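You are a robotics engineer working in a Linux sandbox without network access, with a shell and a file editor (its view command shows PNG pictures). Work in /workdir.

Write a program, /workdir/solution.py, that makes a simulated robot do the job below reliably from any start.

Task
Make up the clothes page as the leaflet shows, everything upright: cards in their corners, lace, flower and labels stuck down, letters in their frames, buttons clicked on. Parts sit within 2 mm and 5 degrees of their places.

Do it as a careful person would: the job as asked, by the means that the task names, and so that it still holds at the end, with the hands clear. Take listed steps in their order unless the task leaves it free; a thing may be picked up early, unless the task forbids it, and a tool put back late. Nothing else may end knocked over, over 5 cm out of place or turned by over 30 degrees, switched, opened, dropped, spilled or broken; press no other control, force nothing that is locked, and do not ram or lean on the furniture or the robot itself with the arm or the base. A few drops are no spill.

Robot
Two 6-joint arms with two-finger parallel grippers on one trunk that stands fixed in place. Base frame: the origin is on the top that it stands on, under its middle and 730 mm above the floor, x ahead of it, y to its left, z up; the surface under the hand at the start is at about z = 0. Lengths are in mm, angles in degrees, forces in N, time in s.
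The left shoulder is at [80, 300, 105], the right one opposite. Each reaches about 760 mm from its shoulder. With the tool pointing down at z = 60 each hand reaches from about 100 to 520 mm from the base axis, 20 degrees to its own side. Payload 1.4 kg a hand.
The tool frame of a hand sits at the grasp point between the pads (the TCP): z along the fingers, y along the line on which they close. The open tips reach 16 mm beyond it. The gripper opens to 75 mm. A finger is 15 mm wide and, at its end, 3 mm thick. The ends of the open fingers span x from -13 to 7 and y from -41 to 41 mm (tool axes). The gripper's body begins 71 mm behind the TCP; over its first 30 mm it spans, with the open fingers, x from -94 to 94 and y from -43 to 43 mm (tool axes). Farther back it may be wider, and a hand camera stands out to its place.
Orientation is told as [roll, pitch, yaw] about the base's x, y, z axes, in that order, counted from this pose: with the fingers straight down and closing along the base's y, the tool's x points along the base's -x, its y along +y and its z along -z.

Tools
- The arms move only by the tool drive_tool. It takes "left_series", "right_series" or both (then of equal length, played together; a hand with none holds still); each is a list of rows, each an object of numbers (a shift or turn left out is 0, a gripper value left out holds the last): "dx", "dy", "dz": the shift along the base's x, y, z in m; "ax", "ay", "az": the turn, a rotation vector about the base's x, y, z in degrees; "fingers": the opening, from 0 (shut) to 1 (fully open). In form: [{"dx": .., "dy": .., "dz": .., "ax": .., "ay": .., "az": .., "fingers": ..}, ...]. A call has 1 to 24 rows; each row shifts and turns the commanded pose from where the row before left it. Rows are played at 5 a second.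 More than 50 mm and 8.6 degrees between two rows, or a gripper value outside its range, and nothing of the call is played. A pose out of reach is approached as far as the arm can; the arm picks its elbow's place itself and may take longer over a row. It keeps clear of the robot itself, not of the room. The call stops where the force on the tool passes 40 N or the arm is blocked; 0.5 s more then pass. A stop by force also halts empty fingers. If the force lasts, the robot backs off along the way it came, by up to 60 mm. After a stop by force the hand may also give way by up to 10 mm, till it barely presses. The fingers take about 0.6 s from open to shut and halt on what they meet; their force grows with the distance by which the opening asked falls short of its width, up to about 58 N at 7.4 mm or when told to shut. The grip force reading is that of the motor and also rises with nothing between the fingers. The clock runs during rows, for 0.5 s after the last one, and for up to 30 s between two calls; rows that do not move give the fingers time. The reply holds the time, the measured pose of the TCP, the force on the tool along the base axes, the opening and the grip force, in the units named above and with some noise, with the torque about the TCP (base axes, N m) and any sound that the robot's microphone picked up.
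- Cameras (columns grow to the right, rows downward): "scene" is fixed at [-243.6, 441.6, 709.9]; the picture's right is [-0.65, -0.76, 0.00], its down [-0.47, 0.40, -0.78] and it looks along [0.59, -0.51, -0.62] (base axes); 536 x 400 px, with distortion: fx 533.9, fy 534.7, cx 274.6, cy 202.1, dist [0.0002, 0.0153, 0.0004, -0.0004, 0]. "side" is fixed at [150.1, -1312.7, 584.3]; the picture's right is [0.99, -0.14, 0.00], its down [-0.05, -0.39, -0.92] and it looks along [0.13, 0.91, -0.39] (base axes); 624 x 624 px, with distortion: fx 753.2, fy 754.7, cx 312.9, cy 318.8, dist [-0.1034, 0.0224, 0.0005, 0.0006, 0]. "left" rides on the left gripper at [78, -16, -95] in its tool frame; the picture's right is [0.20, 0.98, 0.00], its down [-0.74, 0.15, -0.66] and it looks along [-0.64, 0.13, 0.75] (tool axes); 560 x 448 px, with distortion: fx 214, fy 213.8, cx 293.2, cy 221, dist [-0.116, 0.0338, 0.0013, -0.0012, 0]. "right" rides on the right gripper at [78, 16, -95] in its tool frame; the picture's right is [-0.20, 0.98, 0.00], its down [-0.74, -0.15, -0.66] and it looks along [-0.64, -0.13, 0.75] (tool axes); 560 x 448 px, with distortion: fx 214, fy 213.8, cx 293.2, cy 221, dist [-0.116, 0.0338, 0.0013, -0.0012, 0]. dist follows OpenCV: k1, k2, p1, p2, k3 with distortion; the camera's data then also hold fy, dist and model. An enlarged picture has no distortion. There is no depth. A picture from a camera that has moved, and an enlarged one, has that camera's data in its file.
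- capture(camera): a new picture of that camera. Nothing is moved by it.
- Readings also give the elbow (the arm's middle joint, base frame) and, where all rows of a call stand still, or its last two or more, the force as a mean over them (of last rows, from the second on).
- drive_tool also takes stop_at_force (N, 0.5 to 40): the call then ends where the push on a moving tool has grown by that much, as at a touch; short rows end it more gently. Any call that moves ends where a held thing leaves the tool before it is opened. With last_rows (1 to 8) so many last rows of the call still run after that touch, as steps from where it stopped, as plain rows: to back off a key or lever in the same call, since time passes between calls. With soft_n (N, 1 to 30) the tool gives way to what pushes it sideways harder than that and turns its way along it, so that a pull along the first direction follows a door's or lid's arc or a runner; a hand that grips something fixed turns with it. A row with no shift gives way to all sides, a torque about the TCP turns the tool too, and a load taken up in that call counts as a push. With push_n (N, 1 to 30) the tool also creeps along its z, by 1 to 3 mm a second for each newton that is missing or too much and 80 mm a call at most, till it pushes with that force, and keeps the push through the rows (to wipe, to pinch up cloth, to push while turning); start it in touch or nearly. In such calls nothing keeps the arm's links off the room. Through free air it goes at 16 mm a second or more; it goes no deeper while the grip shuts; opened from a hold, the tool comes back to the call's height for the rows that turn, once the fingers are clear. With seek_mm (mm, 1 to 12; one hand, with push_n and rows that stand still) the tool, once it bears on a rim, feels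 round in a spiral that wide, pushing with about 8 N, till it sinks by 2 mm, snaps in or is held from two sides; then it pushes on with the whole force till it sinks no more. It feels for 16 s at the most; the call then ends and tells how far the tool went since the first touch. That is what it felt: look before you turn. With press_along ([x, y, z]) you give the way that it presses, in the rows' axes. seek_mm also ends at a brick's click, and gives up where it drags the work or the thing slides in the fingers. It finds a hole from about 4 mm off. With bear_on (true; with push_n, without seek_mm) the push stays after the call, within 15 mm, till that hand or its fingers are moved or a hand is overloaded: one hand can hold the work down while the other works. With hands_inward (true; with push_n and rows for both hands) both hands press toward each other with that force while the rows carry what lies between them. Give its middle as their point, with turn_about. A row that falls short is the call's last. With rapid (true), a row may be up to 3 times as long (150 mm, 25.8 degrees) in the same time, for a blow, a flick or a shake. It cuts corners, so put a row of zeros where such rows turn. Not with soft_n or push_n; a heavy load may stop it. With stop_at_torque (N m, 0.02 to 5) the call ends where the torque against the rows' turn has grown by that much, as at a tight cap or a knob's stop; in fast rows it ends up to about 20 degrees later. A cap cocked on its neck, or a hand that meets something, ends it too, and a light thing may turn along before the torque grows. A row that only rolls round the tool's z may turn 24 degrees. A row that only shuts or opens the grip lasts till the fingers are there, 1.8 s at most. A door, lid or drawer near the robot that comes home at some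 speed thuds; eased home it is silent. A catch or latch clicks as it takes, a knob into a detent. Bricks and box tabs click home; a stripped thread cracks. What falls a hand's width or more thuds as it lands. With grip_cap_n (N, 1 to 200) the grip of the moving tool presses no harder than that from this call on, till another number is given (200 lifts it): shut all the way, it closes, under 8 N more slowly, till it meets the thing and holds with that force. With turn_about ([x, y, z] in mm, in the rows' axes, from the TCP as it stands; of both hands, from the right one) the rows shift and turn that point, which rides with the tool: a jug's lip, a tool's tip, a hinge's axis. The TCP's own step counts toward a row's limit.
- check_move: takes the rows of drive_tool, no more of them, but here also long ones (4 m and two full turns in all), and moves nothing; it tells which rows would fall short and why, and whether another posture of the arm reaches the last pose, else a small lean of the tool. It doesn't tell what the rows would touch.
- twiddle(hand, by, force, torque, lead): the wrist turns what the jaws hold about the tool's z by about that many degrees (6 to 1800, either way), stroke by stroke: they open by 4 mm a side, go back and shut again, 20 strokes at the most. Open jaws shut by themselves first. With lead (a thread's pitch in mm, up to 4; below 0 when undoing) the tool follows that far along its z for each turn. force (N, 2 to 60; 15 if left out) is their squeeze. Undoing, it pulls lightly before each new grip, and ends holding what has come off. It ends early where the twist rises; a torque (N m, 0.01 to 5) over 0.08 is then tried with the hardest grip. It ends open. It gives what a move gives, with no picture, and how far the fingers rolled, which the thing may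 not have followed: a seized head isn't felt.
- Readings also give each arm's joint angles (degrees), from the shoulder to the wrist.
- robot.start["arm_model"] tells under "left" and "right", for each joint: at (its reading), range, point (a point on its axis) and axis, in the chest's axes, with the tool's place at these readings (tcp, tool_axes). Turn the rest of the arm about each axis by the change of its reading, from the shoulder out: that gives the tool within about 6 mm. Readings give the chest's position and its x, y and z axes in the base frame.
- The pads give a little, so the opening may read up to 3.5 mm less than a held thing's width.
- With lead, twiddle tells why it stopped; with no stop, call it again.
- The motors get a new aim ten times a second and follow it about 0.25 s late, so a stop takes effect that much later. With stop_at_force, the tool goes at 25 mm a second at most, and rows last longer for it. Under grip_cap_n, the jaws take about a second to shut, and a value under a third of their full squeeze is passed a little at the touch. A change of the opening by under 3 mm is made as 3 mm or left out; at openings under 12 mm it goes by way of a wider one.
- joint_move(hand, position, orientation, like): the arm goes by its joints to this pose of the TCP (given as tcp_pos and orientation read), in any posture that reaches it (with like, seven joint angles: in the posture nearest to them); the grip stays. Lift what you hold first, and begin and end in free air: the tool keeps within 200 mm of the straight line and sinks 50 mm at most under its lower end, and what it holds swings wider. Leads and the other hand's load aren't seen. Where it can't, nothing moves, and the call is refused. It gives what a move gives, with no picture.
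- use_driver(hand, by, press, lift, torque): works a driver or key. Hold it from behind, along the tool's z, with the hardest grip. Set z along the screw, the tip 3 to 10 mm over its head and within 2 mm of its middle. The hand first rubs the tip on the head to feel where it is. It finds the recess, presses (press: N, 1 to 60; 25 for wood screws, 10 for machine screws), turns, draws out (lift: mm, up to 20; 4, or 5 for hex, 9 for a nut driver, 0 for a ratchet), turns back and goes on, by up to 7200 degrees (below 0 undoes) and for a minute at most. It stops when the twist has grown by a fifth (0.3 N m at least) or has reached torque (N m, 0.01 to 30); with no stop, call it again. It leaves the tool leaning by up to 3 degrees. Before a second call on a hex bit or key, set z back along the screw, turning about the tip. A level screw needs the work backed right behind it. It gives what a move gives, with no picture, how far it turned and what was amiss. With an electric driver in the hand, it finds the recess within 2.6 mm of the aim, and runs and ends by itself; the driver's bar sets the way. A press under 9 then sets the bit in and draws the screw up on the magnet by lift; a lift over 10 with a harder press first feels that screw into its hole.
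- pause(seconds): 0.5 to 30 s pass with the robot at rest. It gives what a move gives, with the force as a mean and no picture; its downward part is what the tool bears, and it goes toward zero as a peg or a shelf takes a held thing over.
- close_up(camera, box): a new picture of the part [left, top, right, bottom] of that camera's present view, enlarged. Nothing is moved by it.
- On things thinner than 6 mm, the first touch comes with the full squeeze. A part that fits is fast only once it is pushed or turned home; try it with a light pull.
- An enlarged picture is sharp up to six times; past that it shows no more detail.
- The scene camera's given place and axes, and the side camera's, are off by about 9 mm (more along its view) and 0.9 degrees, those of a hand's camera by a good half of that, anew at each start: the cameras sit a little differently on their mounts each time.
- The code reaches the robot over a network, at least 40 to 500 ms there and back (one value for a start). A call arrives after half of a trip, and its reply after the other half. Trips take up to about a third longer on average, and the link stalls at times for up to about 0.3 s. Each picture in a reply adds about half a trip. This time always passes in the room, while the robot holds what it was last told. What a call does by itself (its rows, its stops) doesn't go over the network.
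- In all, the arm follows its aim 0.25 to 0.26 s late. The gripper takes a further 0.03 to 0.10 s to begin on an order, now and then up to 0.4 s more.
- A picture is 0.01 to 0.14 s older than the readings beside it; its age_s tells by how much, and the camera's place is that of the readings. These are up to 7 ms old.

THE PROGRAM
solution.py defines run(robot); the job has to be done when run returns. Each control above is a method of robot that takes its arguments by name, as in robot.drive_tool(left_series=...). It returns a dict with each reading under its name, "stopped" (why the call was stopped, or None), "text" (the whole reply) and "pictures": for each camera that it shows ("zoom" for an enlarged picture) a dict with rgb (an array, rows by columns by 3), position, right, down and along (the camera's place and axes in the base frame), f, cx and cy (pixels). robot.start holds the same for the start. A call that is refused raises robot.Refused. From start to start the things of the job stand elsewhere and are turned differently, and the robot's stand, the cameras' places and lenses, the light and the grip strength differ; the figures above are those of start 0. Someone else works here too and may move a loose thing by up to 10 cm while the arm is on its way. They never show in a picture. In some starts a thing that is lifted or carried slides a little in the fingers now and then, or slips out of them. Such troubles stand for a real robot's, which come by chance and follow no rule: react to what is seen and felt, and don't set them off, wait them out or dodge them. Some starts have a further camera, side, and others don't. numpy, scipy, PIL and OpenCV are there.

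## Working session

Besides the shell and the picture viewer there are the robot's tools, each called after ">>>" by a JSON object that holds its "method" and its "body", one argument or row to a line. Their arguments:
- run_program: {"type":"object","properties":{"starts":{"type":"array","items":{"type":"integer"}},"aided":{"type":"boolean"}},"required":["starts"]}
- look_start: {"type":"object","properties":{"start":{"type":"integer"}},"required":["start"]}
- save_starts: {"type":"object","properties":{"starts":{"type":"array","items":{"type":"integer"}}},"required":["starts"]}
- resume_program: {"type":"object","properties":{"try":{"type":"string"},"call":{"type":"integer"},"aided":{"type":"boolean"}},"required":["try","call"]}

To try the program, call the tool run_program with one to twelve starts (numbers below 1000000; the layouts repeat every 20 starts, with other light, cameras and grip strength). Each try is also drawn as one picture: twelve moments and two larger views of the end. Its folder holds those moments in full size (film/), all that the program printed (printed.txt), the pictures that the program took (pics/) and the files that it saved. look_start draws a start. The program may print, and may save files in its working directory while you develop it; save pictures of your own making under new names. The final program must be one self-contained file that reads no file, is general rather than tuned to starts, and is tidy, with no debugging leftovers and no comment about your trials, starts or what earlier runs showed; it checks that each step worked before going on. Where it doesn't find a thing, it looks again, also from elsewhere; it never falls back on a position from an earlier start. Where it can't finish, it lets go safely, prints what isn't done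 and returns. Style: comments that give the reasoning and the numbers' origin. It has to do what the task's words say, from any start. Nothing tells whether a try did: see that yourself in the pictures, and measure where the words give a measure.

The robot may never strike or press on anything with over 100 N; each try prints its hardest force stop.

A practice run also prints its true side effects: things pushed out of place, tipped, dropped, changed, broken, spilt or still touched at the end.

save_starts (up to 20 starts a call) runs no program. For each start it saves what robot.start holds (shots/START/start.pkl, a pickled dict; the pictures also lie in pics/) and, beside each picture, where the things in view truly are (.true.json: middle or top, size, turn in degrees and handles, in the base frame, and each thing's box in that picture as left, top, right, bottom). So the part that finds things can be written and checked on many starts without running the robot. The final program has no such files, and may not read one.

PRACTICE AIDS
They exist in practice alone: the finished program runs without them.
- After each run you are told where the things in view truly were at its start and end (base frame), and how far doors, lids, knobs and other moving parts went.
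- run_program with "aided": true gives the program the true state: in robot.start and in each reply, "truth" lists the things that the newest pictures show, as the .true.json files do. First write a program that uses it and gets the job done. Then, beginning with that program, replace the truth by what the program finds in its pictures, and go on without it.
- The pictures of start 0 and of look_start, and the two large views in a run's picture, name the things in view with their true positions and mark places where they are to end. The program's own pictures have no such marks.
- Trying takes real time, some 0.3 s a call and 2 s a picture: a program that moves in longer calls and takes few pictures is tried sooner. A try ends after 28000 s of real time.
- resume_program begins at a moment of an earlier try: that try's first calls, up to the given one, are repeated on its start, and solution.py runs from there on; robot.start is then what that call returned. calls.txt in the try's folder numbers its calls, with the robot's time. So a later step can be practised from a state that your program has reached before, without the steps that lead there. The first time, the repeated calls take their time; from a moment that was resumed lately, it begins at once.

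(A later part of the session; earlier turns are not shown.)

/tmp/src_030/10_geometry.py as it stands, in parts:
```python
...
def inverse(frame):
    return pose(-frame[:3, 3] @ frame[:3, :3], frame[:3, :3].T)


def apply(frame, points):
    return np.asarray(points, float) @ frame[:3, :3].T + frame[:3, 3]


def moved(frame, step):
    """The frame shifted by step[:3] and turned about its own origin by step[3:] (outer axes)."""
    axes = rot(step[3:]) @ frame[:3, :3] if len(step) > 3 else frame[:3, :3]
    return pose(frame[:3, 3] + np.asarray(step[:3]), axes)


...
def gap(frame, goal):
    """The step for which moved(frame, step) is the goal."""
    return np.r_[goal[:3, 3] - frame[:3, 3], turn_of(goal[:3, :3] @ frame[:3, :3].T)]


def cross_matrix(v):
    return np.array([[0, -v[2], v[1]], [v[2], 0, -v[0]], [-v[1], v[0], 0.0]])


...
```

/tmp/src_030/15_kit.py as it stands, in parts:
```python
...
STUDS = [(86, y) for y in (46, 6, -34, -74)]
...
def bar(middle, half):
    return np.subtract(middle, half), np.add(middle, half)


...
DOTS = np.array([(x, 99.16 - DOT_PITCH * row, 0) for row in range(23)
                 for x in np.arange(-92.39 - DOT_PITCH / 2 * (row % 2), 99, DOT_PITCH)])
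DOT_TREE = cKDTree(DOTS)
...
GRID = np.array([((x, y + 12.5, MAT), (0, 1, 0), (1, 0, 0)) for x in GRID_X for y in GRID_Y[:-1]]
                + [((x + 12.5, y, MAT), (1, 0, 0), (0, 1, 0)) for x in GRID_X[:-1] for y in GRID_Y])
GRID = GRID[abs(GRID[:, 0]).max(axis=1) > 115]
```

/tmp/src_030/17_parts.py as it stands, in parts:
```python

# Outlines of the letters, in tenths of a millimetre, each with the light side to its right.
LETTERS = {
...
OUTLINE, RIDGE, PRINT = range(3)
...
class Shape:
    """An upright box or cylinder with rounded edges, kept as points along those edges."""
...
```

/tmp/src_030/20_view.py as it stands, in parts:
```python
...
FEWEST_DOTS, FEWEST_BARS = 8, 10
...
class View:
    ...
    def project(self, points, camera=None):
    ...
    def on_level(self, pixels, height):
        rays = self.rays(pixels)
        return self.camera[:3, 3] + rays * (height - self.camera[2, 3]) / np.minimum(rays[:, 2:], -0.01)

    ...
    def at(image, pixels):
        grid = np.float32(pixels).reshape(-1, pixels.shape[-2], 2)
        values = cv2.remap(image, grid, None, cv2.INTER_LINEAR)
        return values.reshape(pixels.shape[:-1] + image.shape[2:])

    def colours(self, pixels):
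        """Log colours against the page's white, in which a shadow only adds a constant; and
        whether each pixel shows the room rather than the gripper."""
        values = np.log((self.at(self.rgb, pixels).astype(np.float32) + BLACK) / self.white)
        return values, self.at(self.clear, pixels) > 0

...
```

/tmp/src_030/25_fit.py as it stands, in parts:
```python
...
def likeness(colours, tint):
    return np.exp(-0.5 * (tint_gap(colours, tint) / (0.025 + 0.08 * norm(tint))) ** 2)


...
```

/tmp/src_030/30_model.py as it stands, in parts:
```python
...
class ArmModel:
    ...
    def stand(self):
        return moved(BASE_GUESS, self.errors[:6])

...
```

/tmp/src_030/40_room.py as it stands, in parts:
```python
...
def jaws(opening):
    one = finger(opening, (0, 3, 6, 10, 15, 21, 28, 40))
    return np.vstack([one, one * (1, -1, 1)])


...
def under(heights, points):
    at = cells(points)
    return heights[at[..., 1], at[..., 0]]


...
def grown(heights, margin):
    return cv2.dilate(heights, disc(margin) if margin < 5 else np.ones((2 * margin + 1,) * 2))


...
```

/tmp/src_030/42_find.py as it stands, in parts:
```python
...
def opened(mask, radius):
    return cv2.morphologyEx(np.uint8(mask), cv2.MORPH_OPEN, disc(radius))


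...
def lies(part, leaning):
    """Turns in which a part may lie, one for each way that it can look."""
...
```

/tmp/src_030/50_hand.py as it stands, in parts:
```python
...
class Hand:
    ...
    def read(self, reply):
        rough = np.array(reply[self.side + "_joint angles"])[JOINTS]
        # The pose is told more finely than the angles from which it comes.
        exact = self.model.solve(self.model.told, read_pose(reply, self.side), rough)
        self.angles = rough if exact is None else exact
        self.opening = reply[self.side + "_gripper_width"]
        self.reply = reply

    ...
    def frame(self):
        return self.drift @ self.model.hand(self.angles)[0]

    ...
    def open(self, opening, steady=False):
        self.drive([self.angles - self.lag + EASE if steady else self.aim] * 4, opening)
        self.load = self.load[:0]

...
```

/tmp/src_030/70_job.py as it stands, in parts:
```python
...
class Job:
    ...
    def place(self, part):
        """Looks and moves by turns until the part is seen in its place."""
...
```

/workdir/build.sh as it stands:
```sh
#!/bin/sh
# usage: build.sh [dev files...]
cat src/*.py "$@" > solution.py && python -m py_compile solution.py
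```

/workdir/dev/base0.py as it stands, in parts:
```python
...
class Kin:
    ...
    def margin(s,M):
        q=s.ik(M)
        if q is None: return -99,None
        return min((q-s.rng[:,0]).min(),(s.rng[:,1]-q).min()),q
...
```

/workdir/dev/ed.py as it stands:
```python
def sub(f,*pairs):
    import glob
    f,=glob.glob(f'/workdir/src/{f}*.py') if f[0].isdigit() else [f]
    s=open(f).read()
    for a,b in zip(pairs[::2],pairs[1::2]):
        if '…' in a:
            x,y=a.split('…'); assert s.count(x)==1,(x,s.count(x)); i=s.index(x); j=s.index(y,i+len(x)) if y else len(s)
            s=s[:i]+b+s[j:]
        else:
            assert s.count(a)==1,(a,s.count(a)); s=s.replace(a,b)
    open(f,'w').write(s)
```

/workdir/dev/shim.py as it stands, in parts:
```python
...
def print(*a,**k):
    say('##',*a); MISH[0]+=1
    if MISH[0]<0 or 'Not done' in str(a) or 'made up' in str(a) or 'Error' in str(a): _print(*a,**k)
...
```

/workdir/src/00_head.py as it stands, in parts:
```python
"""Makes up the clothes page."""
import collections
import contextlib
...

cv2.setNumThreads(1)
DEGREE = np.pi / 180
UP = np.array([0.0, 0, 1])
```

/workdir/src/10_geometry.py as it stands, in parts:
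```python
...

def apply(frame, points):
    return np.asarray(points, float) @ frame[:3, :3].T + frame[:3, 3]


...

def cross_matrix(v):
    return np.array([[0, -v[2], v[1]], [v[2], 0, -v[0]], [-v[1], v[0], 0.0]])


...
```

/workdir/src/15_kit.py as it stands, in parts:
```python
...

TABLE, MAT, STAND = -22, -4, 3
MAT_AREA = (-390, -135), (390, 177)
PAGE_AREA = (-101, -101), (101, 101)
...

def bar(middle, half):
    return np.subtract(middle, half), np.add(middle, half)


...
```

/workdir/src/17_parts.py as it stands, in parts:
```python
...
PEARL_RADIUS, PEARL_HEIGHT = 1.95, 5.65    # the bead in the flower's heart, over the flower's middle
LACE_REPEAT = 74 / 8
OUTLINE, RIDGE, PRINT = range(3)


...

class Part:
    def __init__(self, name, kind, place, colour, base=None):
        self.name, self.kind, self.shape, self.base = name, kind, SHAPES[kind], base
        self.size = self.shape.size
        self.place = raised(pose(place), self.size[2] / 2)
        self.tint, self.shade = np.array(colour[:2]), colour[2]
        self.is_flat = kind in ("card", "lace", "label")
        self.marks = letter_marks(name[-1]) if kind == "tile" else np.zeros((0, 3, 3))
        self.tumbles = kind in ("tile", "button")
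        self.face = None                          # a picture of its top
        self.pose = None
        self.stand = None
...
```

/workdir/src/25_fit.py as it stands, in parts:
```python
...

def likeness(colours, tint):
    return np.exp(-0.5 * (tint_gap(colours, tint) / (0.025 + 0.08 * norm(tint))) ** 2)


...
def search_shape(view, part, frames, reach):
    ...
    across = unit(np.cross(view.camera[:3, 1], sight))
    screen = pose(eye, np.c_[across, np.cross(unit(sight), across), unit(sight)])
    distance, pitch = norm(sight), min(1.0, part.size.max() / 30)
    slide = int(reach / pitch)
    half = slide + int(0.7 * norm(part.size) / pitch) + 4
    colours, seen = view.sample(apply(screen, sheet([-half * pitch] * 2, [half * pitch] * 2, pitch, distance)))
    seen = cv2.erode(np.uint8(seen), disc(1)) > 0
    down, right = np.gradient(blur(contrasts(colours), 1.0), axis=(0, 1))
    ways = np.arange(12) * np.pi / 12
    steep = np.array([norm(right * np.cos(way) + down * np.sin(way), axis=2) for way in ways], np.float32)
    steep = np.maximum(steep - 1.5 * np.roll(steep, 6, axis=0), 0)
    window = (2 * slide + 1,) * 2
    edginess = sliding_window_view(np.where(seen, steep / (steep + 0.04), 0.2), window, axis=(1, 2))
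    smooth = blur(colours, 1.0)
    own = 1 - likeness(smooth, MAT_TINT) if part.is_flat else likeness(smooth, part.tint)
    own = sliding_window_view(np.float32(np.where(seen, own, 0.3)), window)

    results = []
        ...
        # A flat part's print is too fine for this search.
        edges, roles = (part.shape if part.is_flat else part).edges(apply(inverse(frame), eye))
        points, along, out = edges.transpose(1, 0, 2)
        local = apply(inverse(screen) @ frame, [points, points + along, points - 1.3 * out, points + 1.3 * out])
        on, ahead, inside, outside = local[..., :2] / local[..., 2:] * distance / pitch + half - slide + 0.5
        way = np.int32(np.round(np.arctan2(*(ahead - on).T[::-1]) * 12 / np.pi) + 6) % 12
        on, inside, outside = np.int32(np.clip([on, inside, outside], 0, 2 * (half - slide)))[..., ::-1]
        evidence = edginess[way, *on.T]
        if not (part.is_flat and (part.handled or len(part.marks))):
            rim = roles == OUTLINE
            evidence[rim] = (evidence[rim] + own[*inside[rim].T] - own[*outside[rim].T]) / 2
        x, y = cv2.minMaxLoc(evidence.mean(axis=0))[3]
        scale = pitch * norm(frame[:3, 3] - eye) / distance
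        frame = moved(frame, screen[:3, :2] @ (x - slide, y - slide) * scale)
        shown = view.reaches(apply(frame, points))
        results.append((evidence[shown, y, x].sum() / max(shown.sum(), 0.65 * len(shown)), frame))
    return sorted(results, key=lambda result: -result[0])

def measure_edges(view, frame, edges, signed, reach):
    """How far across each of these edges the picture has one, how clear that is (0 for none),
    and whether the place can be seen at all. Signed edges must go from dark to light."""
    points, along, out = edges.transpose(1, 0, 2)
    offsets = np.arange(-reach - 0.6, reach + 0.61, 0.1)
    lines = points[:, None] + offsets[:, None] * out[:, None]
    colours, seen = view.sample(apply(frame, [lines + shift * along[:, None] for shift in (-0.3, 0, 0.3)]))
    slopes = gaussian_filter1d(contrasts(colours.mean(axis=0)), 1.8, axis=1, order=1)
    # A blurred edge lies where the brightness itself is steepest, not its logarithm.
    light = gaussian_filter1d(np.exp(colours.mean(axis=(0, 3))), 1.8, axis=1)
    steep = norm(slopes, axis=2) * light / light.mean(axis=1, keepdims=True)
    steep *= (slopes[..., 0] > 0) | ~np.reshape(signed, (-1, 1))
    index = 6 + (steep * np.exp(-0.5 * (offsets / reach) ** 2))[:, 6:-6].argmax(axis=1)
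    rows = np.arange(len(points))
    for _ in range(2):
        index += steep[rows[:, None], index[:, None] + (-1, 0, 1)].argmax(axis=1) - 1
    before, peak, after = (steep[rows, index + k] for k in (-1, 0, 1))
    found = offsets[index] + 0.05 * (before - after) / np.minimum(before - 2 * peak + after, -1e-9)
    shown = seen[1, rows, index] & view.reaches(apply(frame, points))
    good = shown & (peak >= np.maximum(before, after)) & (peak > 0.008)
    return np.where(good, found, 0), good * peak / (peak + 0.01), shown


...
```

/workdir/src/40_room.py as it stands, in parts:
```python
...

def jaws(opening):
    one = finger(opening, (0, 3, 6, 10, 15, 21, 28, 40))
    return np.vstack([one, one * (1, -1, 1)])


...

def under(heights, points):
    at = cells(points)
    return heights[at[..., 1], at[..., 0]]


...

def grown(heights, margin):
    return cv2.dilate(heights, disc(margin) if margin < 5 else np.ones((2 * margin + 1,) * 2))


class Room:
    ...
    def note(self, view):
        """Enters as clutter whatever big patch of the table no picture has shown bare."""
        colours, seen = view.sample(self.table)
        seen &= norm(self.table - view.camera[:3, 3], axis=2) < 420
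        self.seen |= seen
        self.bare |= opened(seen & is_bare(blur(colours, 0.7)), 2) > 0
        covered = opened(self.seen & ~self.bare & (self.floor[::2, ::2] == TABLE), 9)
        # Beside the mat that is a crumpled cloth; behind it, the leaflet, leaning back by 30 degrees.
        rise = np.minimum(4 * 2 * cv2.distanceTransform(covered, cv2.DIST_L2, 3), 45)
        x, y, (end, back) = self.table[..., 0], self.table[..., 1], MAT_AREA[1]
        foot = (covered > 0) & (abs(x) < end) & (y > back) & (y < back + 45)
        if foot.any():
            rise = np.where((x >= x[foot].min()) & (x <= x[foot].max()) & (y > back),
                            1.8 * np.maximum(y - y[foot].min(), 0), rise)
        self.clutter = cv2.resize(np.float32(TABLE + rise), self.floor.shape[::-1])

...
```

View /workdir/v/a.png

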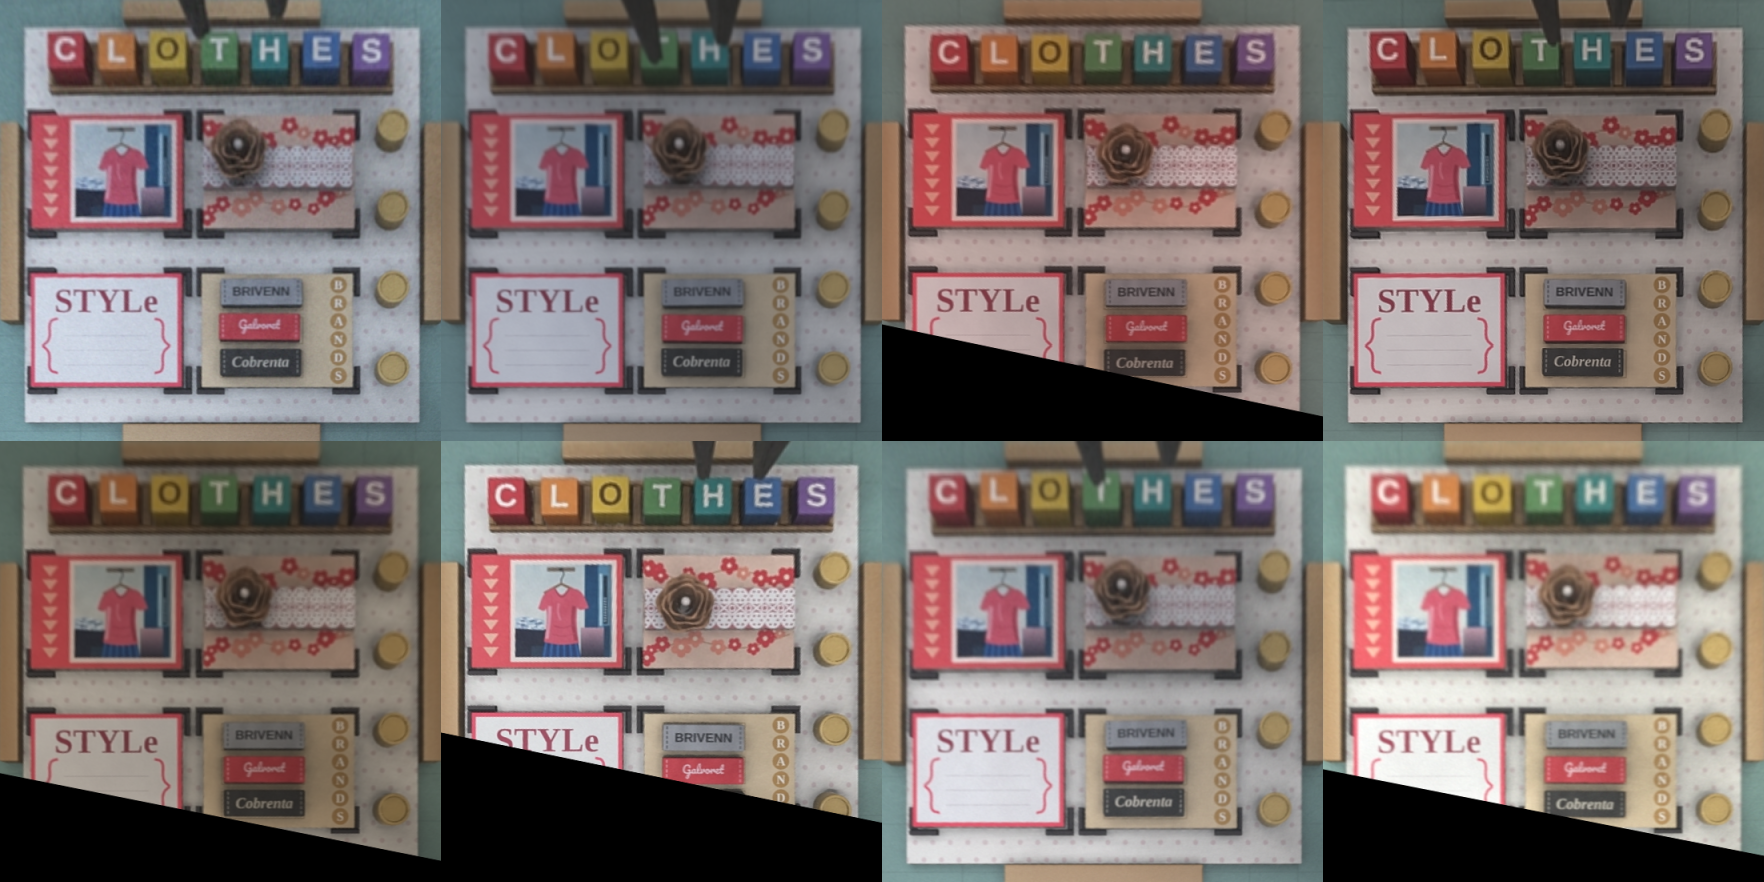

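```bash
cd /workdir && cat src/20_view.py src/22_grid.py src/30_model.py src/45_fingers.py; cat src/*.py | awk 'length>120' | wc -l; cat src/*.py | awk 'length>110' | wc -l; cat src/*.py | wc; python -m pyflakes --version
```

```text
# ---------------------------------------------------------------------------------------------
# Pictures
# ---------------------------------------------------------------------------------------------

BLACK = 5          # added to pixel values, so that grain in the dark does not pass for colour
FEWEST_DOTS, FEWEST_BARS = 8, 10


def read_pose(reply, side):
    turn = Rotation.from_euler("xyz", reply[side + "_orientation"], degrees=True)
    return pose(reply[side + "_tcp_pos"], turn.as_matrix() @ np.diag([-1.0, 1, -1]))


def camera_pose(picture):
    axes = np.c_[picture["right"], picture["down"], picture["along"]]
    return pose(picture["position"], rot(turn_of(axes)))


def blur(image, sigma):
    return cv2.GaussianBlur(image, (0, 0), sigma)


def disc(radius):
    return cv2.getStructuringElement(cv2.MORPH_ELLIPSE, (2 * int(round(radius)) + 1,) * 2)


def sheet(low, high, pitch, height=0.0):
    """A level grid of points, indexed [y, x]."""
    x, y = np.meshgrid(*(np.arange(a, b + pitch / 2, pitch) for a, b in zip(low, high)))
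    return np.dstack([x, y, np.full(x.shape, height)])


class View:
    """A picture with its lens and its camera's pose in the page frame."""

    def __init__(self, picture, camera):
        self.rgb = np.ascontiguousarray(picture["rgb"])
        self.size = np.array(self.rgb.shape[1::-1])
        self.focal = np.array([picture["f"], picture.get("fy", picture["f"])], float)
        # The robot counts from the first pixel's corner, OpenCV from its middle.
        self.centre = np.array([picture["cx"], picture["cy"]]) - 0.5
        self.distortion = np.array(picture.get("dist", np.zeros(5)), float)
        self.camera = camera
        self.clear = np.ones(self.rgb.shape[:2], np.uint8)
        self.white = np.ones(3, np.float32)
        self.relief = None
        self.ties = 1e-3 * np.eye(6)      # how firmly the camera's pose is known
        self.dots = self.bars = 0

    def project(self, points, camera=None):
        camera = self.camera if camera is None else camera
        local = (np.asarray(points, float) - camera[:3, 3]) @ camera[:3, :3]
        flat = np.clip(local[..., :2] / np.maximum(local[..., 2:], 1), -8, 8)
        if self.distortion.any():
            k1, k2, p1, p2, k3 = self.distortion
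            x, y = flat[..., 0], flat[..., 1]
            r2 = x * x + y * y
            gain = 1 + r2 * (k1 + r2 * (k2 + r2 * k3))
            flat = np.stack([x * gain + 2 * p1 * x * y + p2 * (r2 + 2 * x * x),
                             y * gain + p1 * (r2 + 2 * y * y) + 2 * p2 * x * y], -1)
        return np.clip(flat * self.focal + self.centre, -9999, 9999)

    def rays(self, pixels):
        """Directions in the page frame in which these pixels look."""
        flat = (np.asarray(pixels, float).reshape(-1, 1, 2) - self.centre) / self.focal
        flat = cv2.undistortPointsIter(flat, np.eye(3), self.distortion, None, None, (3, 40, 1e-9))
        return np.c_[flat[:, 0], np.ones(len(flat))] @ self.camera[:3, :3].T

    def on_level(self, pixels, height):
        rays = self.rays(pixels)
        return self.camera[:3, 3] + rays * (height - self.camera[2, 3]) / np.minimum(rays[:, 2:], -0.01)

    @staticmethod
    def at(image, pixels):
        grid = np.float32(pixels).reshape(-1, pixels.shape[-2], 2)
        values = cv2.remap(image, grid, None, cv2.INTER_LINEAR)
        return values.reshape(pixels.shape[:-1] + image.shape[2:])

    def colours(self, pixels):
        """Log colours against the page's white, in which a shadow only adds a constant; and
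        whether each pixel shows the room rather than the gripper."""
        values = np.log((self.at(self.rgb, pixels).astype(np.float32) + BLACK) / self.white)
        return values, self.at(self.clear, pixels) > 0

    def sample(self, points):
        return self.colours(self.project(points))

    def softened(self, grain, spot):
        """A copy that is blurred by so many millimetres at a spot."""
        twin, sigma = copy.copy(self), grain * self.focal[0] / norm(spot - self.camera[:3, 3])
        twin.rgb, twin.clear = blur(np.float32(self.rgb), sigma), cv2.erode(self.clear, disc(sigma))
        return twin

    def reaches(self, points):
        """Whether the camera sees these points past the low things that stand before them."""
        path = points + np.array([2.5, 4, 7, 11, 16, 22])[:, None, None] * unit(self.camera[:3, 3] - points)
        return (under(self.relief, path) < path[..., 2] + 0.3).all(axis=0)

    def facing(self, frame):
        """Cosine of the angle between a frame's z and the way to the camera."""
        return unit(apply(inverse(frame), self.camera[:3, 3]))[2]


# ---------------------------------------------------------------------------------------------
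# The page's polka dots tell where a camera is
# ---------------------------------------------------------------------------------------------

def find_dots(view, reach):
    """Pixels of all that looks like a dot within `reach` of the page's supposed middle."""
    pitch = 0.4
    grid = sheet((-reach, -reach), (reach, reach), pitch)
    colours, seen = view.sample(grid)
    # Pink ink takes away green and blue, by about a fifth; anything darker is an edge.
    ink = 0.6 * colours[..., 1] + 0.4 * colours[..., 2]
    score = blur(ink, 1.5 / pitch) - blur(ink, 0.7 / pitch)
    smooth, around = blur(ink, 0.5 / pitch), disc(3 / pitch)
    good = ((cv2.dilate(smooth, around) - cv2.erode(smooth, around) < 0.36)
            & (cv2.erode(np.uint8(seen), around, borderValue=0) > 0)
            & (score > 0.025) & (score == cv2.dilate(score, around)))
    y, x = np.nonzero(good)
    points = grid[y, x]
    for axis, (dy, dx) in enumerate(((0, 1), (1, 0))):
        before, here, after = score[y - dy, x - dx], score[y, x], score[y + dy, x + dx]
        points[:, axis] += pitch * (before - after) / (2 * (before - 2 * here + after) - 1e-9)
    return view.project(points[view.reaches(points)])


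def fit_dots(view, pixels):
    """Corrects a camera pose that is within 4 mm or so; gives the number of dots that agree."""
    if len(pixels) < FEWEST_DOTS:
        return 0
    guess = view.camera
    # The page lies loose between its stops.
    ties = np.linalg.inv(np.linalg.inv(view.ties) + np.diag([0.5, 0.5, 0, 0, 0, 0.15]) ** 2)
    seen = view.on_level(pixels, 0)
    offsets = DOTS[DOT_TREE.query(seen)[1]] - seen
    votes = (norm(offsets[:, None] - offsets, axis=2) < 0.7).sum(axis=1)
    view.camera = moved(guess, offsets[votes.argmax()])

    def residuals(camera):
        return (view.project(DOTS[nearest], camera) - pixels)[distance < limit].ravel()
    for limit in (1.5, 0.7):
        distance, nearest = DOT_TREE.query(view.on_level(pixels, 0))
        view.camera = robust_fit(residuals, guess, ties, 0.3, rounds=10, first=view.camera)
    agreeing = int((DOT_TREE.query(view.on_level(pixels, 0))[0] < 0.25).sum())
    if agreeing < FEWEST_DOTS:
        view.camera = guess
        return 0
    view.ties = ties + linearised(residuals, view.camera, 0.5)[0]
    return agreeing


def find_page(view):
    """Finds the camera's pose from a guess that may be off by 10 degrees and 150 mm."""
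    pixels = find_dots(view, 240)
    if len(pixels) < 60:
        return False
    # The steps between neighbouring dots fix the camera's turn and height.
    steps = DOT_PITCH * np.array([(1, 0), (-1, 0), (0.5, 1), (-0.5, 1), (0.5, -1), (-0.5, -1)])
    for limit in (3, 2, 1):
        seen = view.on_level(pixels, 0)[:, :2]
        pairs = cKDTree(seen).query_pairs(1.4 * DOT_PITCH, output_type="ndarray")
        miss = norm((seen[pairs[:, 1]] - seen[pairs[:, 0]])[:, None] - steps, axis=2)
        close = miss.min(axis=1, initial=9) < limit
        if close.sum() < 60:
            return False
        pairs, wanted = pairs[close], steps[miss.argmin(axis=1)[close]]

        def residuals(camera):
            view.camera = camera
            spots = view.on_level(pixels, 0)[:, :2]
            return (spots[pairs[:, 1]] - spots[pairs[:, 0]] - wanted).ravel()
        view.camera = robust_fit(residuals, view.camera, view.ties, 0.3)

    # The dark corners and frames tell which dot is which.
    drawing = np.zeros((211, 211), np.float32)
    for low, high in RIMS:
        cv2.rectangle(drawing, np.int32(np.round(low) + 105), np.int32(np.round(high) + 105), -1, -1)
    colours, seen = view.sample(sheet((-270, -210), (270, 210), 1, RIM_HEIGHT / 2))
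    edges = np.clip(blur(colours[..., 1], 1.2) - blur(colours[..., 1], 4), -0.4, 0.4)
    edges *= cv2.erode(np.uint8(seen), disc(7))
    match = cv2.matchTemplate(edges, blur(drawing, 1.2) - blur(drawing, 4), cv2.TM_CCORR)
    x, y = cv2.minMaxLoc(match)[3]
    view.camera = moved(view.camera, (165 - x, 105 - y, 0))
    lattice = pixels[np.unique(pairs)]
    return fit_dots(view, lattice) > 0.7 * len(lattice)


def fit_grid(view):
    """Corrects a camera pose by the faint grid on the mat; gives the number of its bars that agree."""
    guess = view.camera
    near = (norm(GRID[:, 0] - guess[:3, 3], axis=1) < 2.2 * guess[2, 3]) & view.sample(GRID[:, 0])[1]
    middles, along, across = GRID[near].transpose(1, 0, 2)
    agreeing = np.zeros(0, bool)
    for reach, scale in ((9, 1.0), (1.5, 0.15))[:2 * near.any()]:
        offsets = np.arange(-reach - 3, reach + 3.1, 0.25)
        colours, seen = view.sample(middles[:, None] + offsets[:, None] * across[:, None]
                                    + np.arange(-10, 10.1, 0.5)[:, None, None, None] * along[:, None])
        bare = (seen & (likeness(gaussian_filter1d(colours, 3, axis=0), MAT_TINT) > 0.02)).all(axis=0)
        light = colours.mean(axis=(0, 3))
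        dip = gaussian_filter1d(light, 4.5) - gaussian_filter1d(light, 1.5)
        dip *= maximum_filter1d(~bare, 17) == 0
        rows, index = np.arange(len(dip)), 12 + dip[:, 12:-12].argmax(axis=1)
        before, peak, after = (dip[rows, index + k] for k in (-1, 0, 1))
        good = (peak > 0.004) & (peak >= np.maximum(before, after)) & (np.minimum(before, after) > 0)
        found = offsets[index] + 0.125 * (before - after) / np.minimum(before - 2 * peak + after, -1e-9)
        if good.sum() < FEWEST_BARS:
            break
        sights = apply(inverse(view.camera), (middles + found[:, None] * across)[good])

        def residuals(camera):
            rays = sights @ camera[:3, :3].T
            spots = camera[:3, 3] + rays * (MAT - camera[2, 3]) / rays[:, 2:]
            return ((spots - middles[good]) * across[good]).sum(axis=1)
        shift = [-np.median(found[good & (way != 0)]) if (good & (way != 0)).any() else 0 for way in across.T]
        view.camera = robust_fit(residuals, guess, view.ties, scale, rounds=10, first=moved(view.camera, shift))
        agreeing = (abs(residuals(view.camera)) < 0.35) & (reach < 2)
    if agreeing.sum() < max(FEWEST_BARS, 0.6 * len(agreeing)):
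        view.camera = guess
        return 0
    view.ties = view.ties + linearised(residuals, view.camera, 0.25)[0]
    return int(agreeing.sum())


# ---------------------------------------------------------------------------------------------
# Where the hand truly is
# ---------------------------------------------------------------------------------------------

JOINTS = [0, 1, 3, 4, 5, 6]    # the third of the seven readings is a filler
TIP_BEYOND_TCP = 16
STRAIGHT_ELBOW = 30            # nearer to straight, the elbow has little leverage left
SQUARE = np.array([0, 0, 90, 90, 90, 0.0])      # upper arm upright, forearm level, fingers down
# Balls round the camera, the gripper's body and the wrist (tool frame; radius last), which the
# robot keeps off the shoulder's column. Measured with check_move, to about 12 mm.
BULK = np.array([(80, 18, -96, 67), (-36, 0, -57, 111), (-45, 0, -144, 82)])
# Where the search for the page begins: in the middle of the space that both hands reach.
BASE_GUESS = pose((-45, -330, -22), rot(0, 0, 90))


class ArmModel:
    """Maps motor angles to the true pose of the hand camera in the page frame.

    The readings are off by degrees, so the arm's stand, the joints' zeros, the wrist's sag and
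    the camera's mount are fitted to the poses that the page's dots give."""

    # How far the 6 stand, 6 zero, 2 sag and 6 mount figures may be off (mm, degrees).
    DOUBT = np.array([150, 60, 15, 1, 1, 5] + [3] * 6 + [0.3] * 2 + [5] * 3 + [0.6] * 3, float)
    # Play between motor and link, which no reading shows (degrees).
    PLAY = np.array([0.13, 0.04, 0.04, 0.06, 0.12, 0.08])

    def __init__(self, start, side):
        told = start["arm_model"][side]
        chest = pose(start["chest position"], np.array(start["chest axes"]).T)
        self.at = np.array(told["at"])[JOINTS]
        self.low, self.high = np.array(told["range"])[JOINTS].T
        self.points = apply(chest, np.array(told["point"])[JOINTS])
        axes = np.array(told["axis"])[JOINTS] @ chest[:3, :3].T
        self.axes = axes / norm(axes, axis=1)[:, None]
        self.tool = chest @ pose(told["tcp"], rot(turn_of(np.array(told["tool_axes"]).T)))
        self.mount = inverse(read_pose(start, side)) @ camera_pose(start["pictures"][side])
        self.fingertips = inverse(self.mount) @ pose((0, 0, TIP_BEYOND_TCP))
        self.errors = np.zeros(len(self.DOUBT))
        self.doubt = np.diag(self.DOUBT ** 2)
        self.sightings = []

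        # Shoulder, elbow and wrist pitch turn in one upright plane, and the last two axes meet
        # in a point of it. There a link is a complex number (up + i * out) that a joint turns.
        tool, points, directions = self.chain(SQUARE)
        wrist = np.r_[points[5, :2], points[4, 2]]
        self.links = np.diff([*points[:4], wrist], axis=0) @ (1j, 0, 1)
        self.senses = np.sign(directions[range(6), [2, 1, 1, 1, 0, 2]])
        self.tool_in_wrist = moved(tool, -wrist)
        self.balls = apply(self.tool_in_wrist, BULK[:, :3] * (1, 1 if side == "right" else -1, 1))

    def chain(self, angles):
        """Tool pose, and a point on and the direction of each joint axis, in the base frame."""
        axes, shift, points, directions = np.eye(3), np.zeros(3), [], []
        for point, axis, angle in zip(self.points, self.axes, angles - self.at):
            points.append(axes @ point + shift)
            directions.append(axes @ axis)
            axes = axes @ cv2.Rodrigues(axis * (angle * DEGREE))[0]
            shift = points[-1] - axes @ point
        return pose(shift, axes) @ self.tool, np.array(points), np.array(directions)

    @staticmethod
    def jacobian(place, points, directions):
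        """Step of a frame at `place` per degree of each joint."""
        arm = place - points
        sweep = (directions[:, [1, 2, 0]] * arm[:, [2, 0, 1]]
                 - directions[:, [2, 0, 1]] * arm[:, [1, 2, 0]])
        return np.vstack([sweep.T * DEGREE, directions.T])

    def told(self, angles):
        """The TCP as the robot itself reckons it, and its Jacobian."""
        tool, points, directions = self.chain(angles)
        return tool, self.jacobian(tool[:3, 3], points, directions)

    def camera(self, angles):
        """True camera pose, and its slopes by the fitted figures."""
        _, points, directions = self.chain(angles)
        # The hand's weight hangs about 1.6 times as far out from the wrist as the roll joint.
        levers = self.jacobian(points[3] + 1.6 * (points[5] - points[3]), points, directions)[2, 3:5]
        true = angles + self.errors[6:12]
        true[3:5] += self.errors[12:14] * levers
        tool, points, directions = self.chain(true)
        stand = self.stand()
        camera = stand @ tool @ self.mount @ moved(np.eye(4), self.errors[14:])
        joints = self.jacobian(camera[:3, 3], apply(stand, points), directions @ stand[:3, :3].T)
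        by_stand = np.eye(6)
        by_stand[:3, 3:] = -cross_matrix(camera[:3, 3] - stand[:3, 3]) * DEGREE
        by_mount = np.kron(np.eye(2), camera[:3, :3])
        return camera, np.hstack([by_stand, joints, joints[:, 3:5] * levers, by_mount])

    def stand(self):
        return moved(BASE_GUESS, self.errors[:6])

    def hand(self, angles):
        """True hand frame (tool axes, origin between the fingertips), and its Jacobian."""
        camera, slopes = self.camera(angles)
        hand = camera @ self.fingertips
        joints = slopes[:, 6:12].copy()
        joints[:3] -= cross_matrix(hand[:3, 3] - camera[:3, 3]) @ joints[3:] * DEGREE
        return hand, joints

    def scatter(self, slopes):
        """Covariance of one camera pose: the joints' play, and what the model leaves out."""
        play = slopes[:, 6:12] * self.PLAY
        return play @ play.T + np.diag([0.25] * 3 + [0.05] * 3) ** 2

    def learn(self, angles, camera):
        """Adds one true camera pose and refits the errors to all of them."""
        self.sightings.append((angles, camera))
        for _ in range(3 if len(self.sightings) < 6 else 1):
            known, pull = np.diag(self.DOUBT ** -2), -self.errors / self.DOUBT ** 2
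            for seen_at, seen in self.sightings:
                guess, slopes = self.camera(seen_at)
                miss, weight = gap(guess, seen), np.linalg.inv(self.scatter(slopes))
                if len(self.sightings) > 6:
                    weight = weight / max(1, miss @ weight @ miss / 20)
                known += slopes.T @ weight @ slopes
                pull += slopes.T @ weight @ miss
            self.doubt = np.linalg.inv(known)
            self.errors = self.errors + self.doubt @ pull

    @staticmethod
    def solve(forward, goal, angles):
        """Damped Newton inverse of `forward`; None if the goal is beyond the arm's length."""
        weights = np.array([1, 1, 1, 3.5, 3.5, 3.5])
        for _ in range(25):
            now, slopes = forward(angles)
            miss, slopes = gap(now, goal) * weights, slopes * weights[:, None]
            if norm(miss) < 0.01:
                return angles
            change = slopes.T @ np.linalg.solve(slopes @ slopes.T + 0.002 * np.eye(6), miss)
            angles = angles + change * min(1, 30 / np.abs(change).max())
        return None

    def postures(self, hands):
        """Motor angles for many true hand poses at once, in closed form."""
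        hand_in_wrist = self.tool_in_wrist @ self.mount @ moved(np.eye(4), self.errors[14:]) @ self.fingertips
        wrists = inverse(self.stand()) @ np.reshape(hands, (-1, 4, 4)) @ inverse(hand_in_wrist)
        centre = wrists[:, :3, 3] - self.points[0]
        swing = np.arctan2(centre[:, 1], centre[:, 0])
        in_plane = Rotation.from_rotvec(-swing[:, None] * UP).as_matrix() @ wrists[:, :3, :3]
        pitch, lean, roll = Rotation.from_matrix(in_plane).as_euler("YXZ").T
        first, upper, fore, last = self.links
        span = centre[:, 2] + 1j * norm(centre[:, :2], axis=1) - first - last * np.exp(1j * pitch)
        cosine = (abs(span) ** 2 - abs(upper) ** 2 - abs(fore) ** 2) / (2 * abs(upper * fore))
        elbow = np.arccos(np.clip(cosine, -1, 1)) - np.angle(fore / upper)
        shoulder = np.angle(span / (upper + fore * np.exp(1j * elbow)))
        turns = np.degrees(np.c_[swing, shoulder, elbow, pitch - shoulder - elbow, lean, roll])
        return SQUARE + turns * self.senses - self.errors[6:12]

    def shoulder_room(self, angles):
        """For many postures, how much nearer to its own shoulder the robot would let the hand come."""
        turns = np.radians((angles - SQUARE) * self.senses)
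        pitches = np.cumsum(turns[:, 1:4], axis=1)
        wrist = np.exp(1j * pitches) @ self.links[1:]
        axes = Rotation.from_euler("YXZ", np.c_[pitches[:, 2], turns[:, 4:]]).as_matrix()
        x, y, z = (axes @ self.balls.T).transpose(1, 2, 0)
        return (norm([x + wrist.imag, y, np.maximum(z + wrist.real - 15, 0)], axis=0).T - BULK[:, 3]).min(axis=1)

    def spare(self, hands):
        """Degrees left to the nearest joint limit; the stretched elbow and the shoulder's column count too."""
        angles = self.postures(hands)
        # Both the readings and the true angles have to stay within the limits.
        spares = []
        for reading in (angles, angles + self.errors[6:12]):
            spares += [*(reading - self.low).T, *(self.high - reading).T, self.shoulder_room(reading) / 4]
        return np.min(spares + [angles[:, 2] - STRAIGHT_ELBOW, 110 - abs(angles[:, 0])], axis=0)


def hide_gripper(view, fingertips, opening):
    """Marks the pixels that show the camera's own gripper."""
    pieces = [finger(opening, heights) * (1, side, 1) for side in (1, -1) for heights in ((0.6, 28), (28, 66, 80))]
    half = max(48, opening / 2 + 25)
    pieces.append(np.array(list(itertools.product((-94, 8), (-half, 0, half), (-68, -125)))))
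    for piece in pieces:
        pixels = view.project(apply(view.camera @ fingertips, piece))
        cv2.fillConvexPoly(view.clear, cv2.convexHull(np.int32(pixels)), 0)
    view.clear = cv2.erode(view.clear, disc(2 + view.focal[0] / 300), borderValue=0)


def measure_fingertips(view, fingertips, opening):
    """Corrects the hand frame in the camera by the dark fingertips in front of the light page."""
    # Seen from the camera, each rounded end peaks 1.8 mm out from its pad and 1.2 mm up.
    peaks = np.array([(FINGER_FRONT, side * (opening / 2 + 1.8), -1.2) for side in (1, -1)])
    window = sheet((-5, -5), (5, 5), 0.05)[..., [2, 0, 1]]
    found = []
    for peak in peaks:
        pixels = view.project(apply(view.camera @ fingertips, peak + window))
        grey = blur(view.at(view.rgb, pixels)[..., 1], 2)
        rows, columns = np.nonzero(cv2.threshold(grey, 0, 1, cv2.THRESH_BINARY_INV | cv2.THRESH_OTSU)[1])
        if not len(rows) or not 30 < rows.max() < 170:
            return fingertips
        found.append(pixels[rows.max(), int(columns[rows > rows.max() - 10].mean())])
    return robust_fit(lambda hand: (view.project(apply(view.camera @ hand, peaks)) - found).ravel(),
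                      fingertips, np.diag(np.array([1, 1, 1, 0.4, 0.4, 0.4]) ** -2), 0.8, rounds=12)


def page_white(view):
    """The colour that this camera gives to the page where it is well lit."""
    pixels = view.project(DOTS + (DOT_PITCH / 2, 0, 0))
    values = view.at(view.rgb, pixels)[view.at(view.clear, pixels) > 0].astype(np.float32) + BLACK
    return np.median(values[values[:, 1] >= np.median(values[:, 1])], axis=0)
12
76
   2288   15479  121134
python3.13: No module named pyflakes
```

```bash
cd /workdir && cat > /tmp/e.py <<'EOF'
exec(open('/workdir/dev/ed.py').read())
RULE = '# ' + '-' * 93 + '\n'
def head(text): return RULE + '# ' + text + '\n' + RULE + '\n'
sub('00', '"""Makes up the clothes page."""\n', '''"""Makes up the clothes page: cards, lace, flower, labels, letters and buttons, in that order.

The parts have to sit within 2 mm, but the arms' readings are off by millimetres and degrees, and
their force readings by up to 15 N. So nearly everything goes by the hand cameras:

1. Each camera finds the page. Its polka dots, and the grid on the mat, give the camera's true
   pose; a model of the arm's errors is fitted to those poses.
2. The work place is surveyed, and each part is found by its outline, colour and print.
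3. A planner picks a hand and a grasp. A part that lies the wrong way up or round, or on the wrong
   side of the table, is set down and taken anew on the way.
4. The held part is seen in one picture with the dots and lined up with its place. Cards and
   letters are lowered in, glued parts laid and then pressed down, buttons pushed till they click.
5. After every move the part is looked at again. If it has slipped, fallen or been moved, it is
   sought from more and more places, and the plan is made anew from where it lies.

Lengths are in mm, angles in degrees, forces in N. A pose is a 4 x 4 matrix, in the page's frame
unless said otherwise. A step is a shift and a rotation vector, as six numbers.
"""
''', 'cv2.setNumThreads(1)\n', 'cv2.setNumThreads(1)      # the pictures are small, and processor time passes in the room\n')
sub('10', '''def apply(frame, points):
''', '''def apply(frame, points):
    """Points that are given in a frame, in the axes outside it."""
''', '''def cross_matrix(v):
''', '''def cross_matrix(v):
    """The matrix that takes the cross product of v with a vector."""
''')
sub('15', '''TABLE, MAT, STAND = -22, -4, 3
''', '''# The page is a 4 mm board between four wooden stops on an 18 mm cutting mat. The cards and the
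# glued parts wait on stands that are 7 mm high. These are the tops of the three.
TABLE, MAT, STAND = -22, -4, 3
''', '''def bar(middle, half):
''', '''def bar(middle, half):
    """A rectangle, as its lowest and its highest corner."""
''', '''# Outlines of the letters, in tenths''', '''
''' + head("The parts, as the edges by which a picture shows them") + '''# Outlines of the letters, in tenths''') if False else None
sub('15', '''TABLE, MAT, STAND = -22, -4, 3
''', '''# The page is a 4 mm board between four wooden stops, on a cutting mat that is 18 mm thick.
# The cards and the glued parts wait on stands that rise 7 mm from the mat.
TABLE, MAT, STAND = -22, -4, 3
''', '''def bar(middle, half):
''', '''def bar(middle, half):
    """A rectangle, as its lowest and its highest corner."""
''')
EOF
python /tmp/e.py; grep -n "Outlines of the letters" src/*; head -3 src/17_parts.py | cut -c1-80; awk 'length>118 {print FILENAME":"FNR": "$0}' src/*.py | cut -c1-170
```

```text
src/17_parts.py:2:# Outlines of the letters, in tenths of a millimetre, each with the light side to its right.

# Outlines of the letters, in tenths of a millimetre, each with the light side t
LETTERS = {
src/17_parts.py:74:           "label": Shape((40, 13, 6), 0.5), "tile": Shape((18, 18, 12), 0.8), "button": Shape((16, 16, 10), 0.8, True)}
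src/17_parts.py:106:         return moved(self.place, gap(self.place, card.pose @ inverse(card.place) @ self.place) * (0.5, 0.5, 0, 0, 0, 0.5))
src/17_parts.py:141:     return parts + [Part(f"button {n}", "button", (*stud, 0), (0.14, -0.36, -0.55)) for n, stud in enumerate(STUDS, 1)]
src/42_find.py:101:         return [rot(0, 0, yaw) @ rot(0, pitch, 0) @ rot(roll, 0, 0) for yaw in range(-90, 90, 3) for roll, pitch in tips]
src/42_find.py:113:     uneven = np.ptp(under(view.relief, ground.mean(axis=0) + sheet((-1, -1), (1, 1), 0.2) * (reach + part.size[0] / 2)))
src/42_find.py:161:     return np.mean((norm(contrasts(inside - outside) * (0.6, 1, 1), axis=1) < 0.09) & seen[1] & view.reaches(points[0]))
src/42_find.py:181:     limits = [0.12 + 0.2 * norm(part.tint) if part.is_flat else 0.35] + [colour_gap(other, colours) for other in rivals]
src/43_stray.py:35:     grid = sheet(middle[:2] - reach - half * pitch, middle[:2] + reach + half * pitch, pitch, STAND + part.size[2] / 2)
src/43_stray.py:41:         light, shown = (cv2.matchTemplate(np.float32(layer), mask / mask.sum(), cv2.TM_CCORR) for layer in (picture[..., 0], seen))
src/43_stray.py:78:     frame, match = max((align_print(soft, part, frame, 1, firmness([5, 5, 4, 6, 6, 8])) for frame in repeats), key=lambda fit: fit[1])
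src/43_stray.py:84:     return frame, align_print(soft, part, frame, 1, firmness([0.1] * 6))[1] * min(outline / (GOOD_FIT if part.kind == "label" else FAIR_FIT), 1)
src/43_stray.py:124:             fits = [align_print(soft, part, frame @ pose(axes=rot(0, 0, yaw)), 1.5, ties) for yaw in range(-30, 31, 15)]
src/50_hand.py:132:         self.drive([*np.linspace(self.aim, ramp[0], int(abs(ramp[0] - self.aim).max() / 3.5) + 2)[1:], ramp[0], *ramp])
src/50_hand.py:191:         path = self.model.postures([moved(inverse(self.drift) @ start, shift * share) for share in np.linspace(0, 1, 18)])
src/50_hand.py:232:         pixels = self.lens.project(spot + radius * np.c_[circle(8), np.zeros(8)], self.frame() @ inverse(self.model.fingertips))
src/60_plan.py:25:     hand = raised(hand, (0.375 * height if height > 10 else TIP_CLEARANCE) - height / 2 - apply(hand, pad)[:, 2].min())
src/60_plan.py:45:         offsets = list(itertools.product((0, -2, 2, -4.5, 4.5, -8, 8, -13, 13), np.array([0, 0.2, 0.35]) * min(size[2], 8)))
src/60_plan.py:48:         costs = [[[abs(shift) / 2 + 6 * rise if abs(shift) < room else np.inf for shift, rise in offsets]] for room in rooms]
src/60_plan.py:117:         wishes = [foot + (-130 * hand.outward, 230) for foot, hand in zip(feet, self.hands)] + [feet.mean(axis=0) + (0, 75)]
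src/60_plan.py:163:             taking, source = self.takings(skews + [(lean, 0, 0) for lean in (-20, -13, -7, 7, 13, 20) if part.tumbles])
src/60_plan.py:188:             costs = np.where(spare > 3, np.degrees(np.arccos(-poses[:, 2, 2])) / 20 + 1 / np.maximum(spare, 1), np.inf)
src/65_move.py:44:         if not hand.settle_within(source @ move.grasp @ move.skew, min(1.3, move.slack / 2), 0.7 if part.is_flat else 1):
src/65_move.py:72:         seen, share = track(view, part, guess, firmness(free * (1, 0.5, 0.6 if part.is_flat else 0.2, 0.5, 1, 0.5), axes))
```

```bash
cd /workdir && cat >> dev/ed.py <<'EOF'
RULE = '# ' + '-' * 93 + '\n'
def head(text): return RULE + '# ' + text + '\n' + RULE + '\n'
EOF
cat > /tmp/e.py <<'EOF'
exec(open('/workdir/dev/ed.py').read())
sub('17', '# Outlines of the letters,', '\n' + head("The parts, as the edges by which a picture shows them") + '# Outlines of the letters,',
'LACE_REPEAT = 74 / 8\n', 'LACE_REPEAT = 74 / 8                       # eight scallops along its length\n',
'OUTLINE, RIDGE, PRINT = range(3)\n', 'OUTLINE, RIDGE, PRINT = range(3)           # the roles that an edge can have\n',
'SHAPES = {"card"…\n\nclass Part', '''SHAPES = {"card": Shape((76, 57, 5)), "lace": Shape((74, 20, 4)), "label": Shape((40, 13, 6), 0.5),
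          "tile": Shape((18, 18, 12), 0.8), "flower": Shape((26, 26, 16), 3, is_round=True),
          "button": Shape((16, 16, 10), 0.8, is_round=True)}
''',
'''class Part:
''', '''class Part:
    """One piece of the kit, and what is known of it. A glued one has a base: the part under it."""

''',
'        self.tumbles = kind…    def target', '''        self.tumbles = kind in ("tile", "button")     # these lie about any way up
        self.face = None                              # a picture of its top
        self.pose = None                              # None while it is missing or held
        self.stand = None                             # where it was laid out
        self.top_known = not self.tumbles             # if not, the pose is only that of its outline
        self.handled = False
        self.stuck = False                            # pressed down for good: a pull would lift the page
        self.fast = kind in ("card", "tile")          # the others have to be glued or clicked on first
        self.done = False
        self.failed_grasps, self.drags = [], []

    def unlettered(self):
        """A twin without the print, for fits by the outline alone."""
        twin = copy.copy(self)
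        twin.marks = self.marks[:0]
        return twin

''',
'        """Where to lay it. The card…\n    def corners', '''        """Where to lay it. The card under a glued part has play; half way suits both it and the page."""
        if not self.base:
            return self.place
        card = self.base.base or self.base
        on_card = card.pose @ inverse(card.place) @ self.place
        return moved(self.place, gap(self.place, on_card) * (0.5, 0.5, 0, 0, 0, 0.5))
''',
'    return parts + [Part(f"button…', '''    parts += [Part(f"button {n}", "button", (*stud, 0), (0.14, -0.36, -0.55)) for n, stud in enumerate(STUDS, 1)]
    return parts
''')
sub('20', 'FEWEST_DOTS, FEWEST_BARS = 8, 10\n', '''FEWEST_DOTS, FEWEST_BARS = 8, 10      # a pose has six unknowns; the rest is to tell a true fit from chance
''', 'BLACK = 5          # added to pixel values, so that grain in the dark does not pass for colour', 'BLACK = 5                             # added to pixel values, so that grain in the dark does not pass for colour',
'''def read_pose(reply, side):
''', '''def read_pose(reply, side):
    """The TCP in the base frame. Its orientation is told from the pose with the fingers down."""
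''',
'        self.clear = np.ones…\n    def project', '''        self.clear = np.ones(self.rgb.shape[:2], np.uint8)     # 0 where the gripper is in the way
        self.white = np.ones(3, np.float32)
        self.relief = None                                     # height map of what may hide things
        self.ties = 1e-3 * np.eye(6)                           # how firmly the camera's pose is known
        self.dots = self.bars = 0                              # how many landmarks fixed that pose
''',
'''    def project(self, points, camera=None):
''', '''    def project(self, points, camera=None):
        """The pixels of these points, by OpenCV's lens model."""
''',
'''    def on_level(self, pixels, height):
''', '''    def on_level(self, pixels, height):
        """Where these pixels' lines of sight meet a level plane."""
''',
'''    def at(image, pixels):
''', '''    def at(image, pixels):
        """An image's values at these pixels; 0 outside it."""
''',
"# The page's polka dots tell where a camera is", "# The page's polka dots and the mat's grid tell where a camera is",
'''    for axis, (dy, dx) in enumerate''', '''    # A parabola through three cells places each peak between them.
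    for axis, (dy, dx) in enumerate''',
'''    offsets = DOTS[DOT_TREE''', '''    # The shift on which most dots agree comes first; then the fit, with ever fewer outliers.
    offsets = DOTS[DOT_TREE''',
'    # The page lies loose between its stops.\n', '    # The page lies loose between its stops, with about a millimetre of play.\n',
'    view.camera = moved(view.camera, (165 - x, 105 - y, 0))', '    view.camera = moved(view.camera, (270 - 105 - x, 210 - 105 - y, 0))')
sub('22', '''    for reach, scale in ((9, 1.0), (1.5, 0.15))[:2 * near.any()]:
''', '''    # A rough pass, which stops well short of the next line 25 mm on, and a fine one.
    for reach, scale in ((9, 1.0), (1.5, 0.15)):
''', '''    middles, along, across = GRID''', '''    if not near.any():
        return 0
    middles, along, across = GRID''',
'''        light = colours.mean(axis=(0, 3))
''', '''        # A line is only a few per cent darker than the mat; it shows in the mean over 20 mm of it.
        light = colours.mean(axis=(0, 3))
''')
sub('25', '''def likeness(colours, tint):
''', '''def likeness(colours, tint):
    """1 for this tint, falling to 0; vivid tints vary more between cameras than pale ones."""
''', '''    ways = np.arange(12) * np.pi / 12
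''', '''    # Edge strength in 12 directions, less that at right angles; a slope of 4 % a cell counts half.
    ways = np.arange(12) * np.pi / 12
''', '''        if not (part.is_flat and (part.handled or len(part.marks))):
''', '''        # The part's colour should end at its outline; a flat part has only "not the mat's" for that,
        # which holds while it lies where it was laid out.
        if not (part.is_flat and (part.handled or len(part.marks))):
''', '''    good = shown & (peak >= np.maximum(before, after)) & (peak > 0.008)
''', '''    # Under 8 % a millimetre, a slope may be the camera's grain.
    good = shown & (peak >= np.maximum(before, after)) & (peak > 0.008)
''')
sub('30', "Measured with check_move, to about 12 mm.", "They match check_move's limit to about 12 mm.",
'''    def stand(self):
''', '''    def stand(self):
        """The robot's base frame in the page frame."""
''', '''                if len(self.sightings) > 6:
''', '''                # With six degrees of freedom, a chi-square over 20 marks a sighting as doubtful.
                if len(self.sightings) > 6:
''', '''        weights = np.array([1, 1, 1, 3.5, 3.5, 3.5])
''', '''        weights = np.array([1, 1, 1, 3.5, 3.5, 3.5])      # a degree is 3.5 mm over the hand's length
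''')
sub('40', '''def jaws(opening):
''', '''def jaws(opening):
    """Points on both fingers, in the hand frame."""
''', '''def under(heights, points):
''', '''def under(heights, points):
    """The map's heights at these points."""
''', '''def grown(heights, margin):
''', '''def grown(heights, margin):
    """The map with everything wider by a margin."""
''', '''        covered = opened(''', '''        # The cells are 2 mm wide, so only patches wider than 36 mm stay: no tile or button does.
        covered = opened(''')
EOF
python /tmp/e.py && ./build.sh
```

```text
(no output)
```

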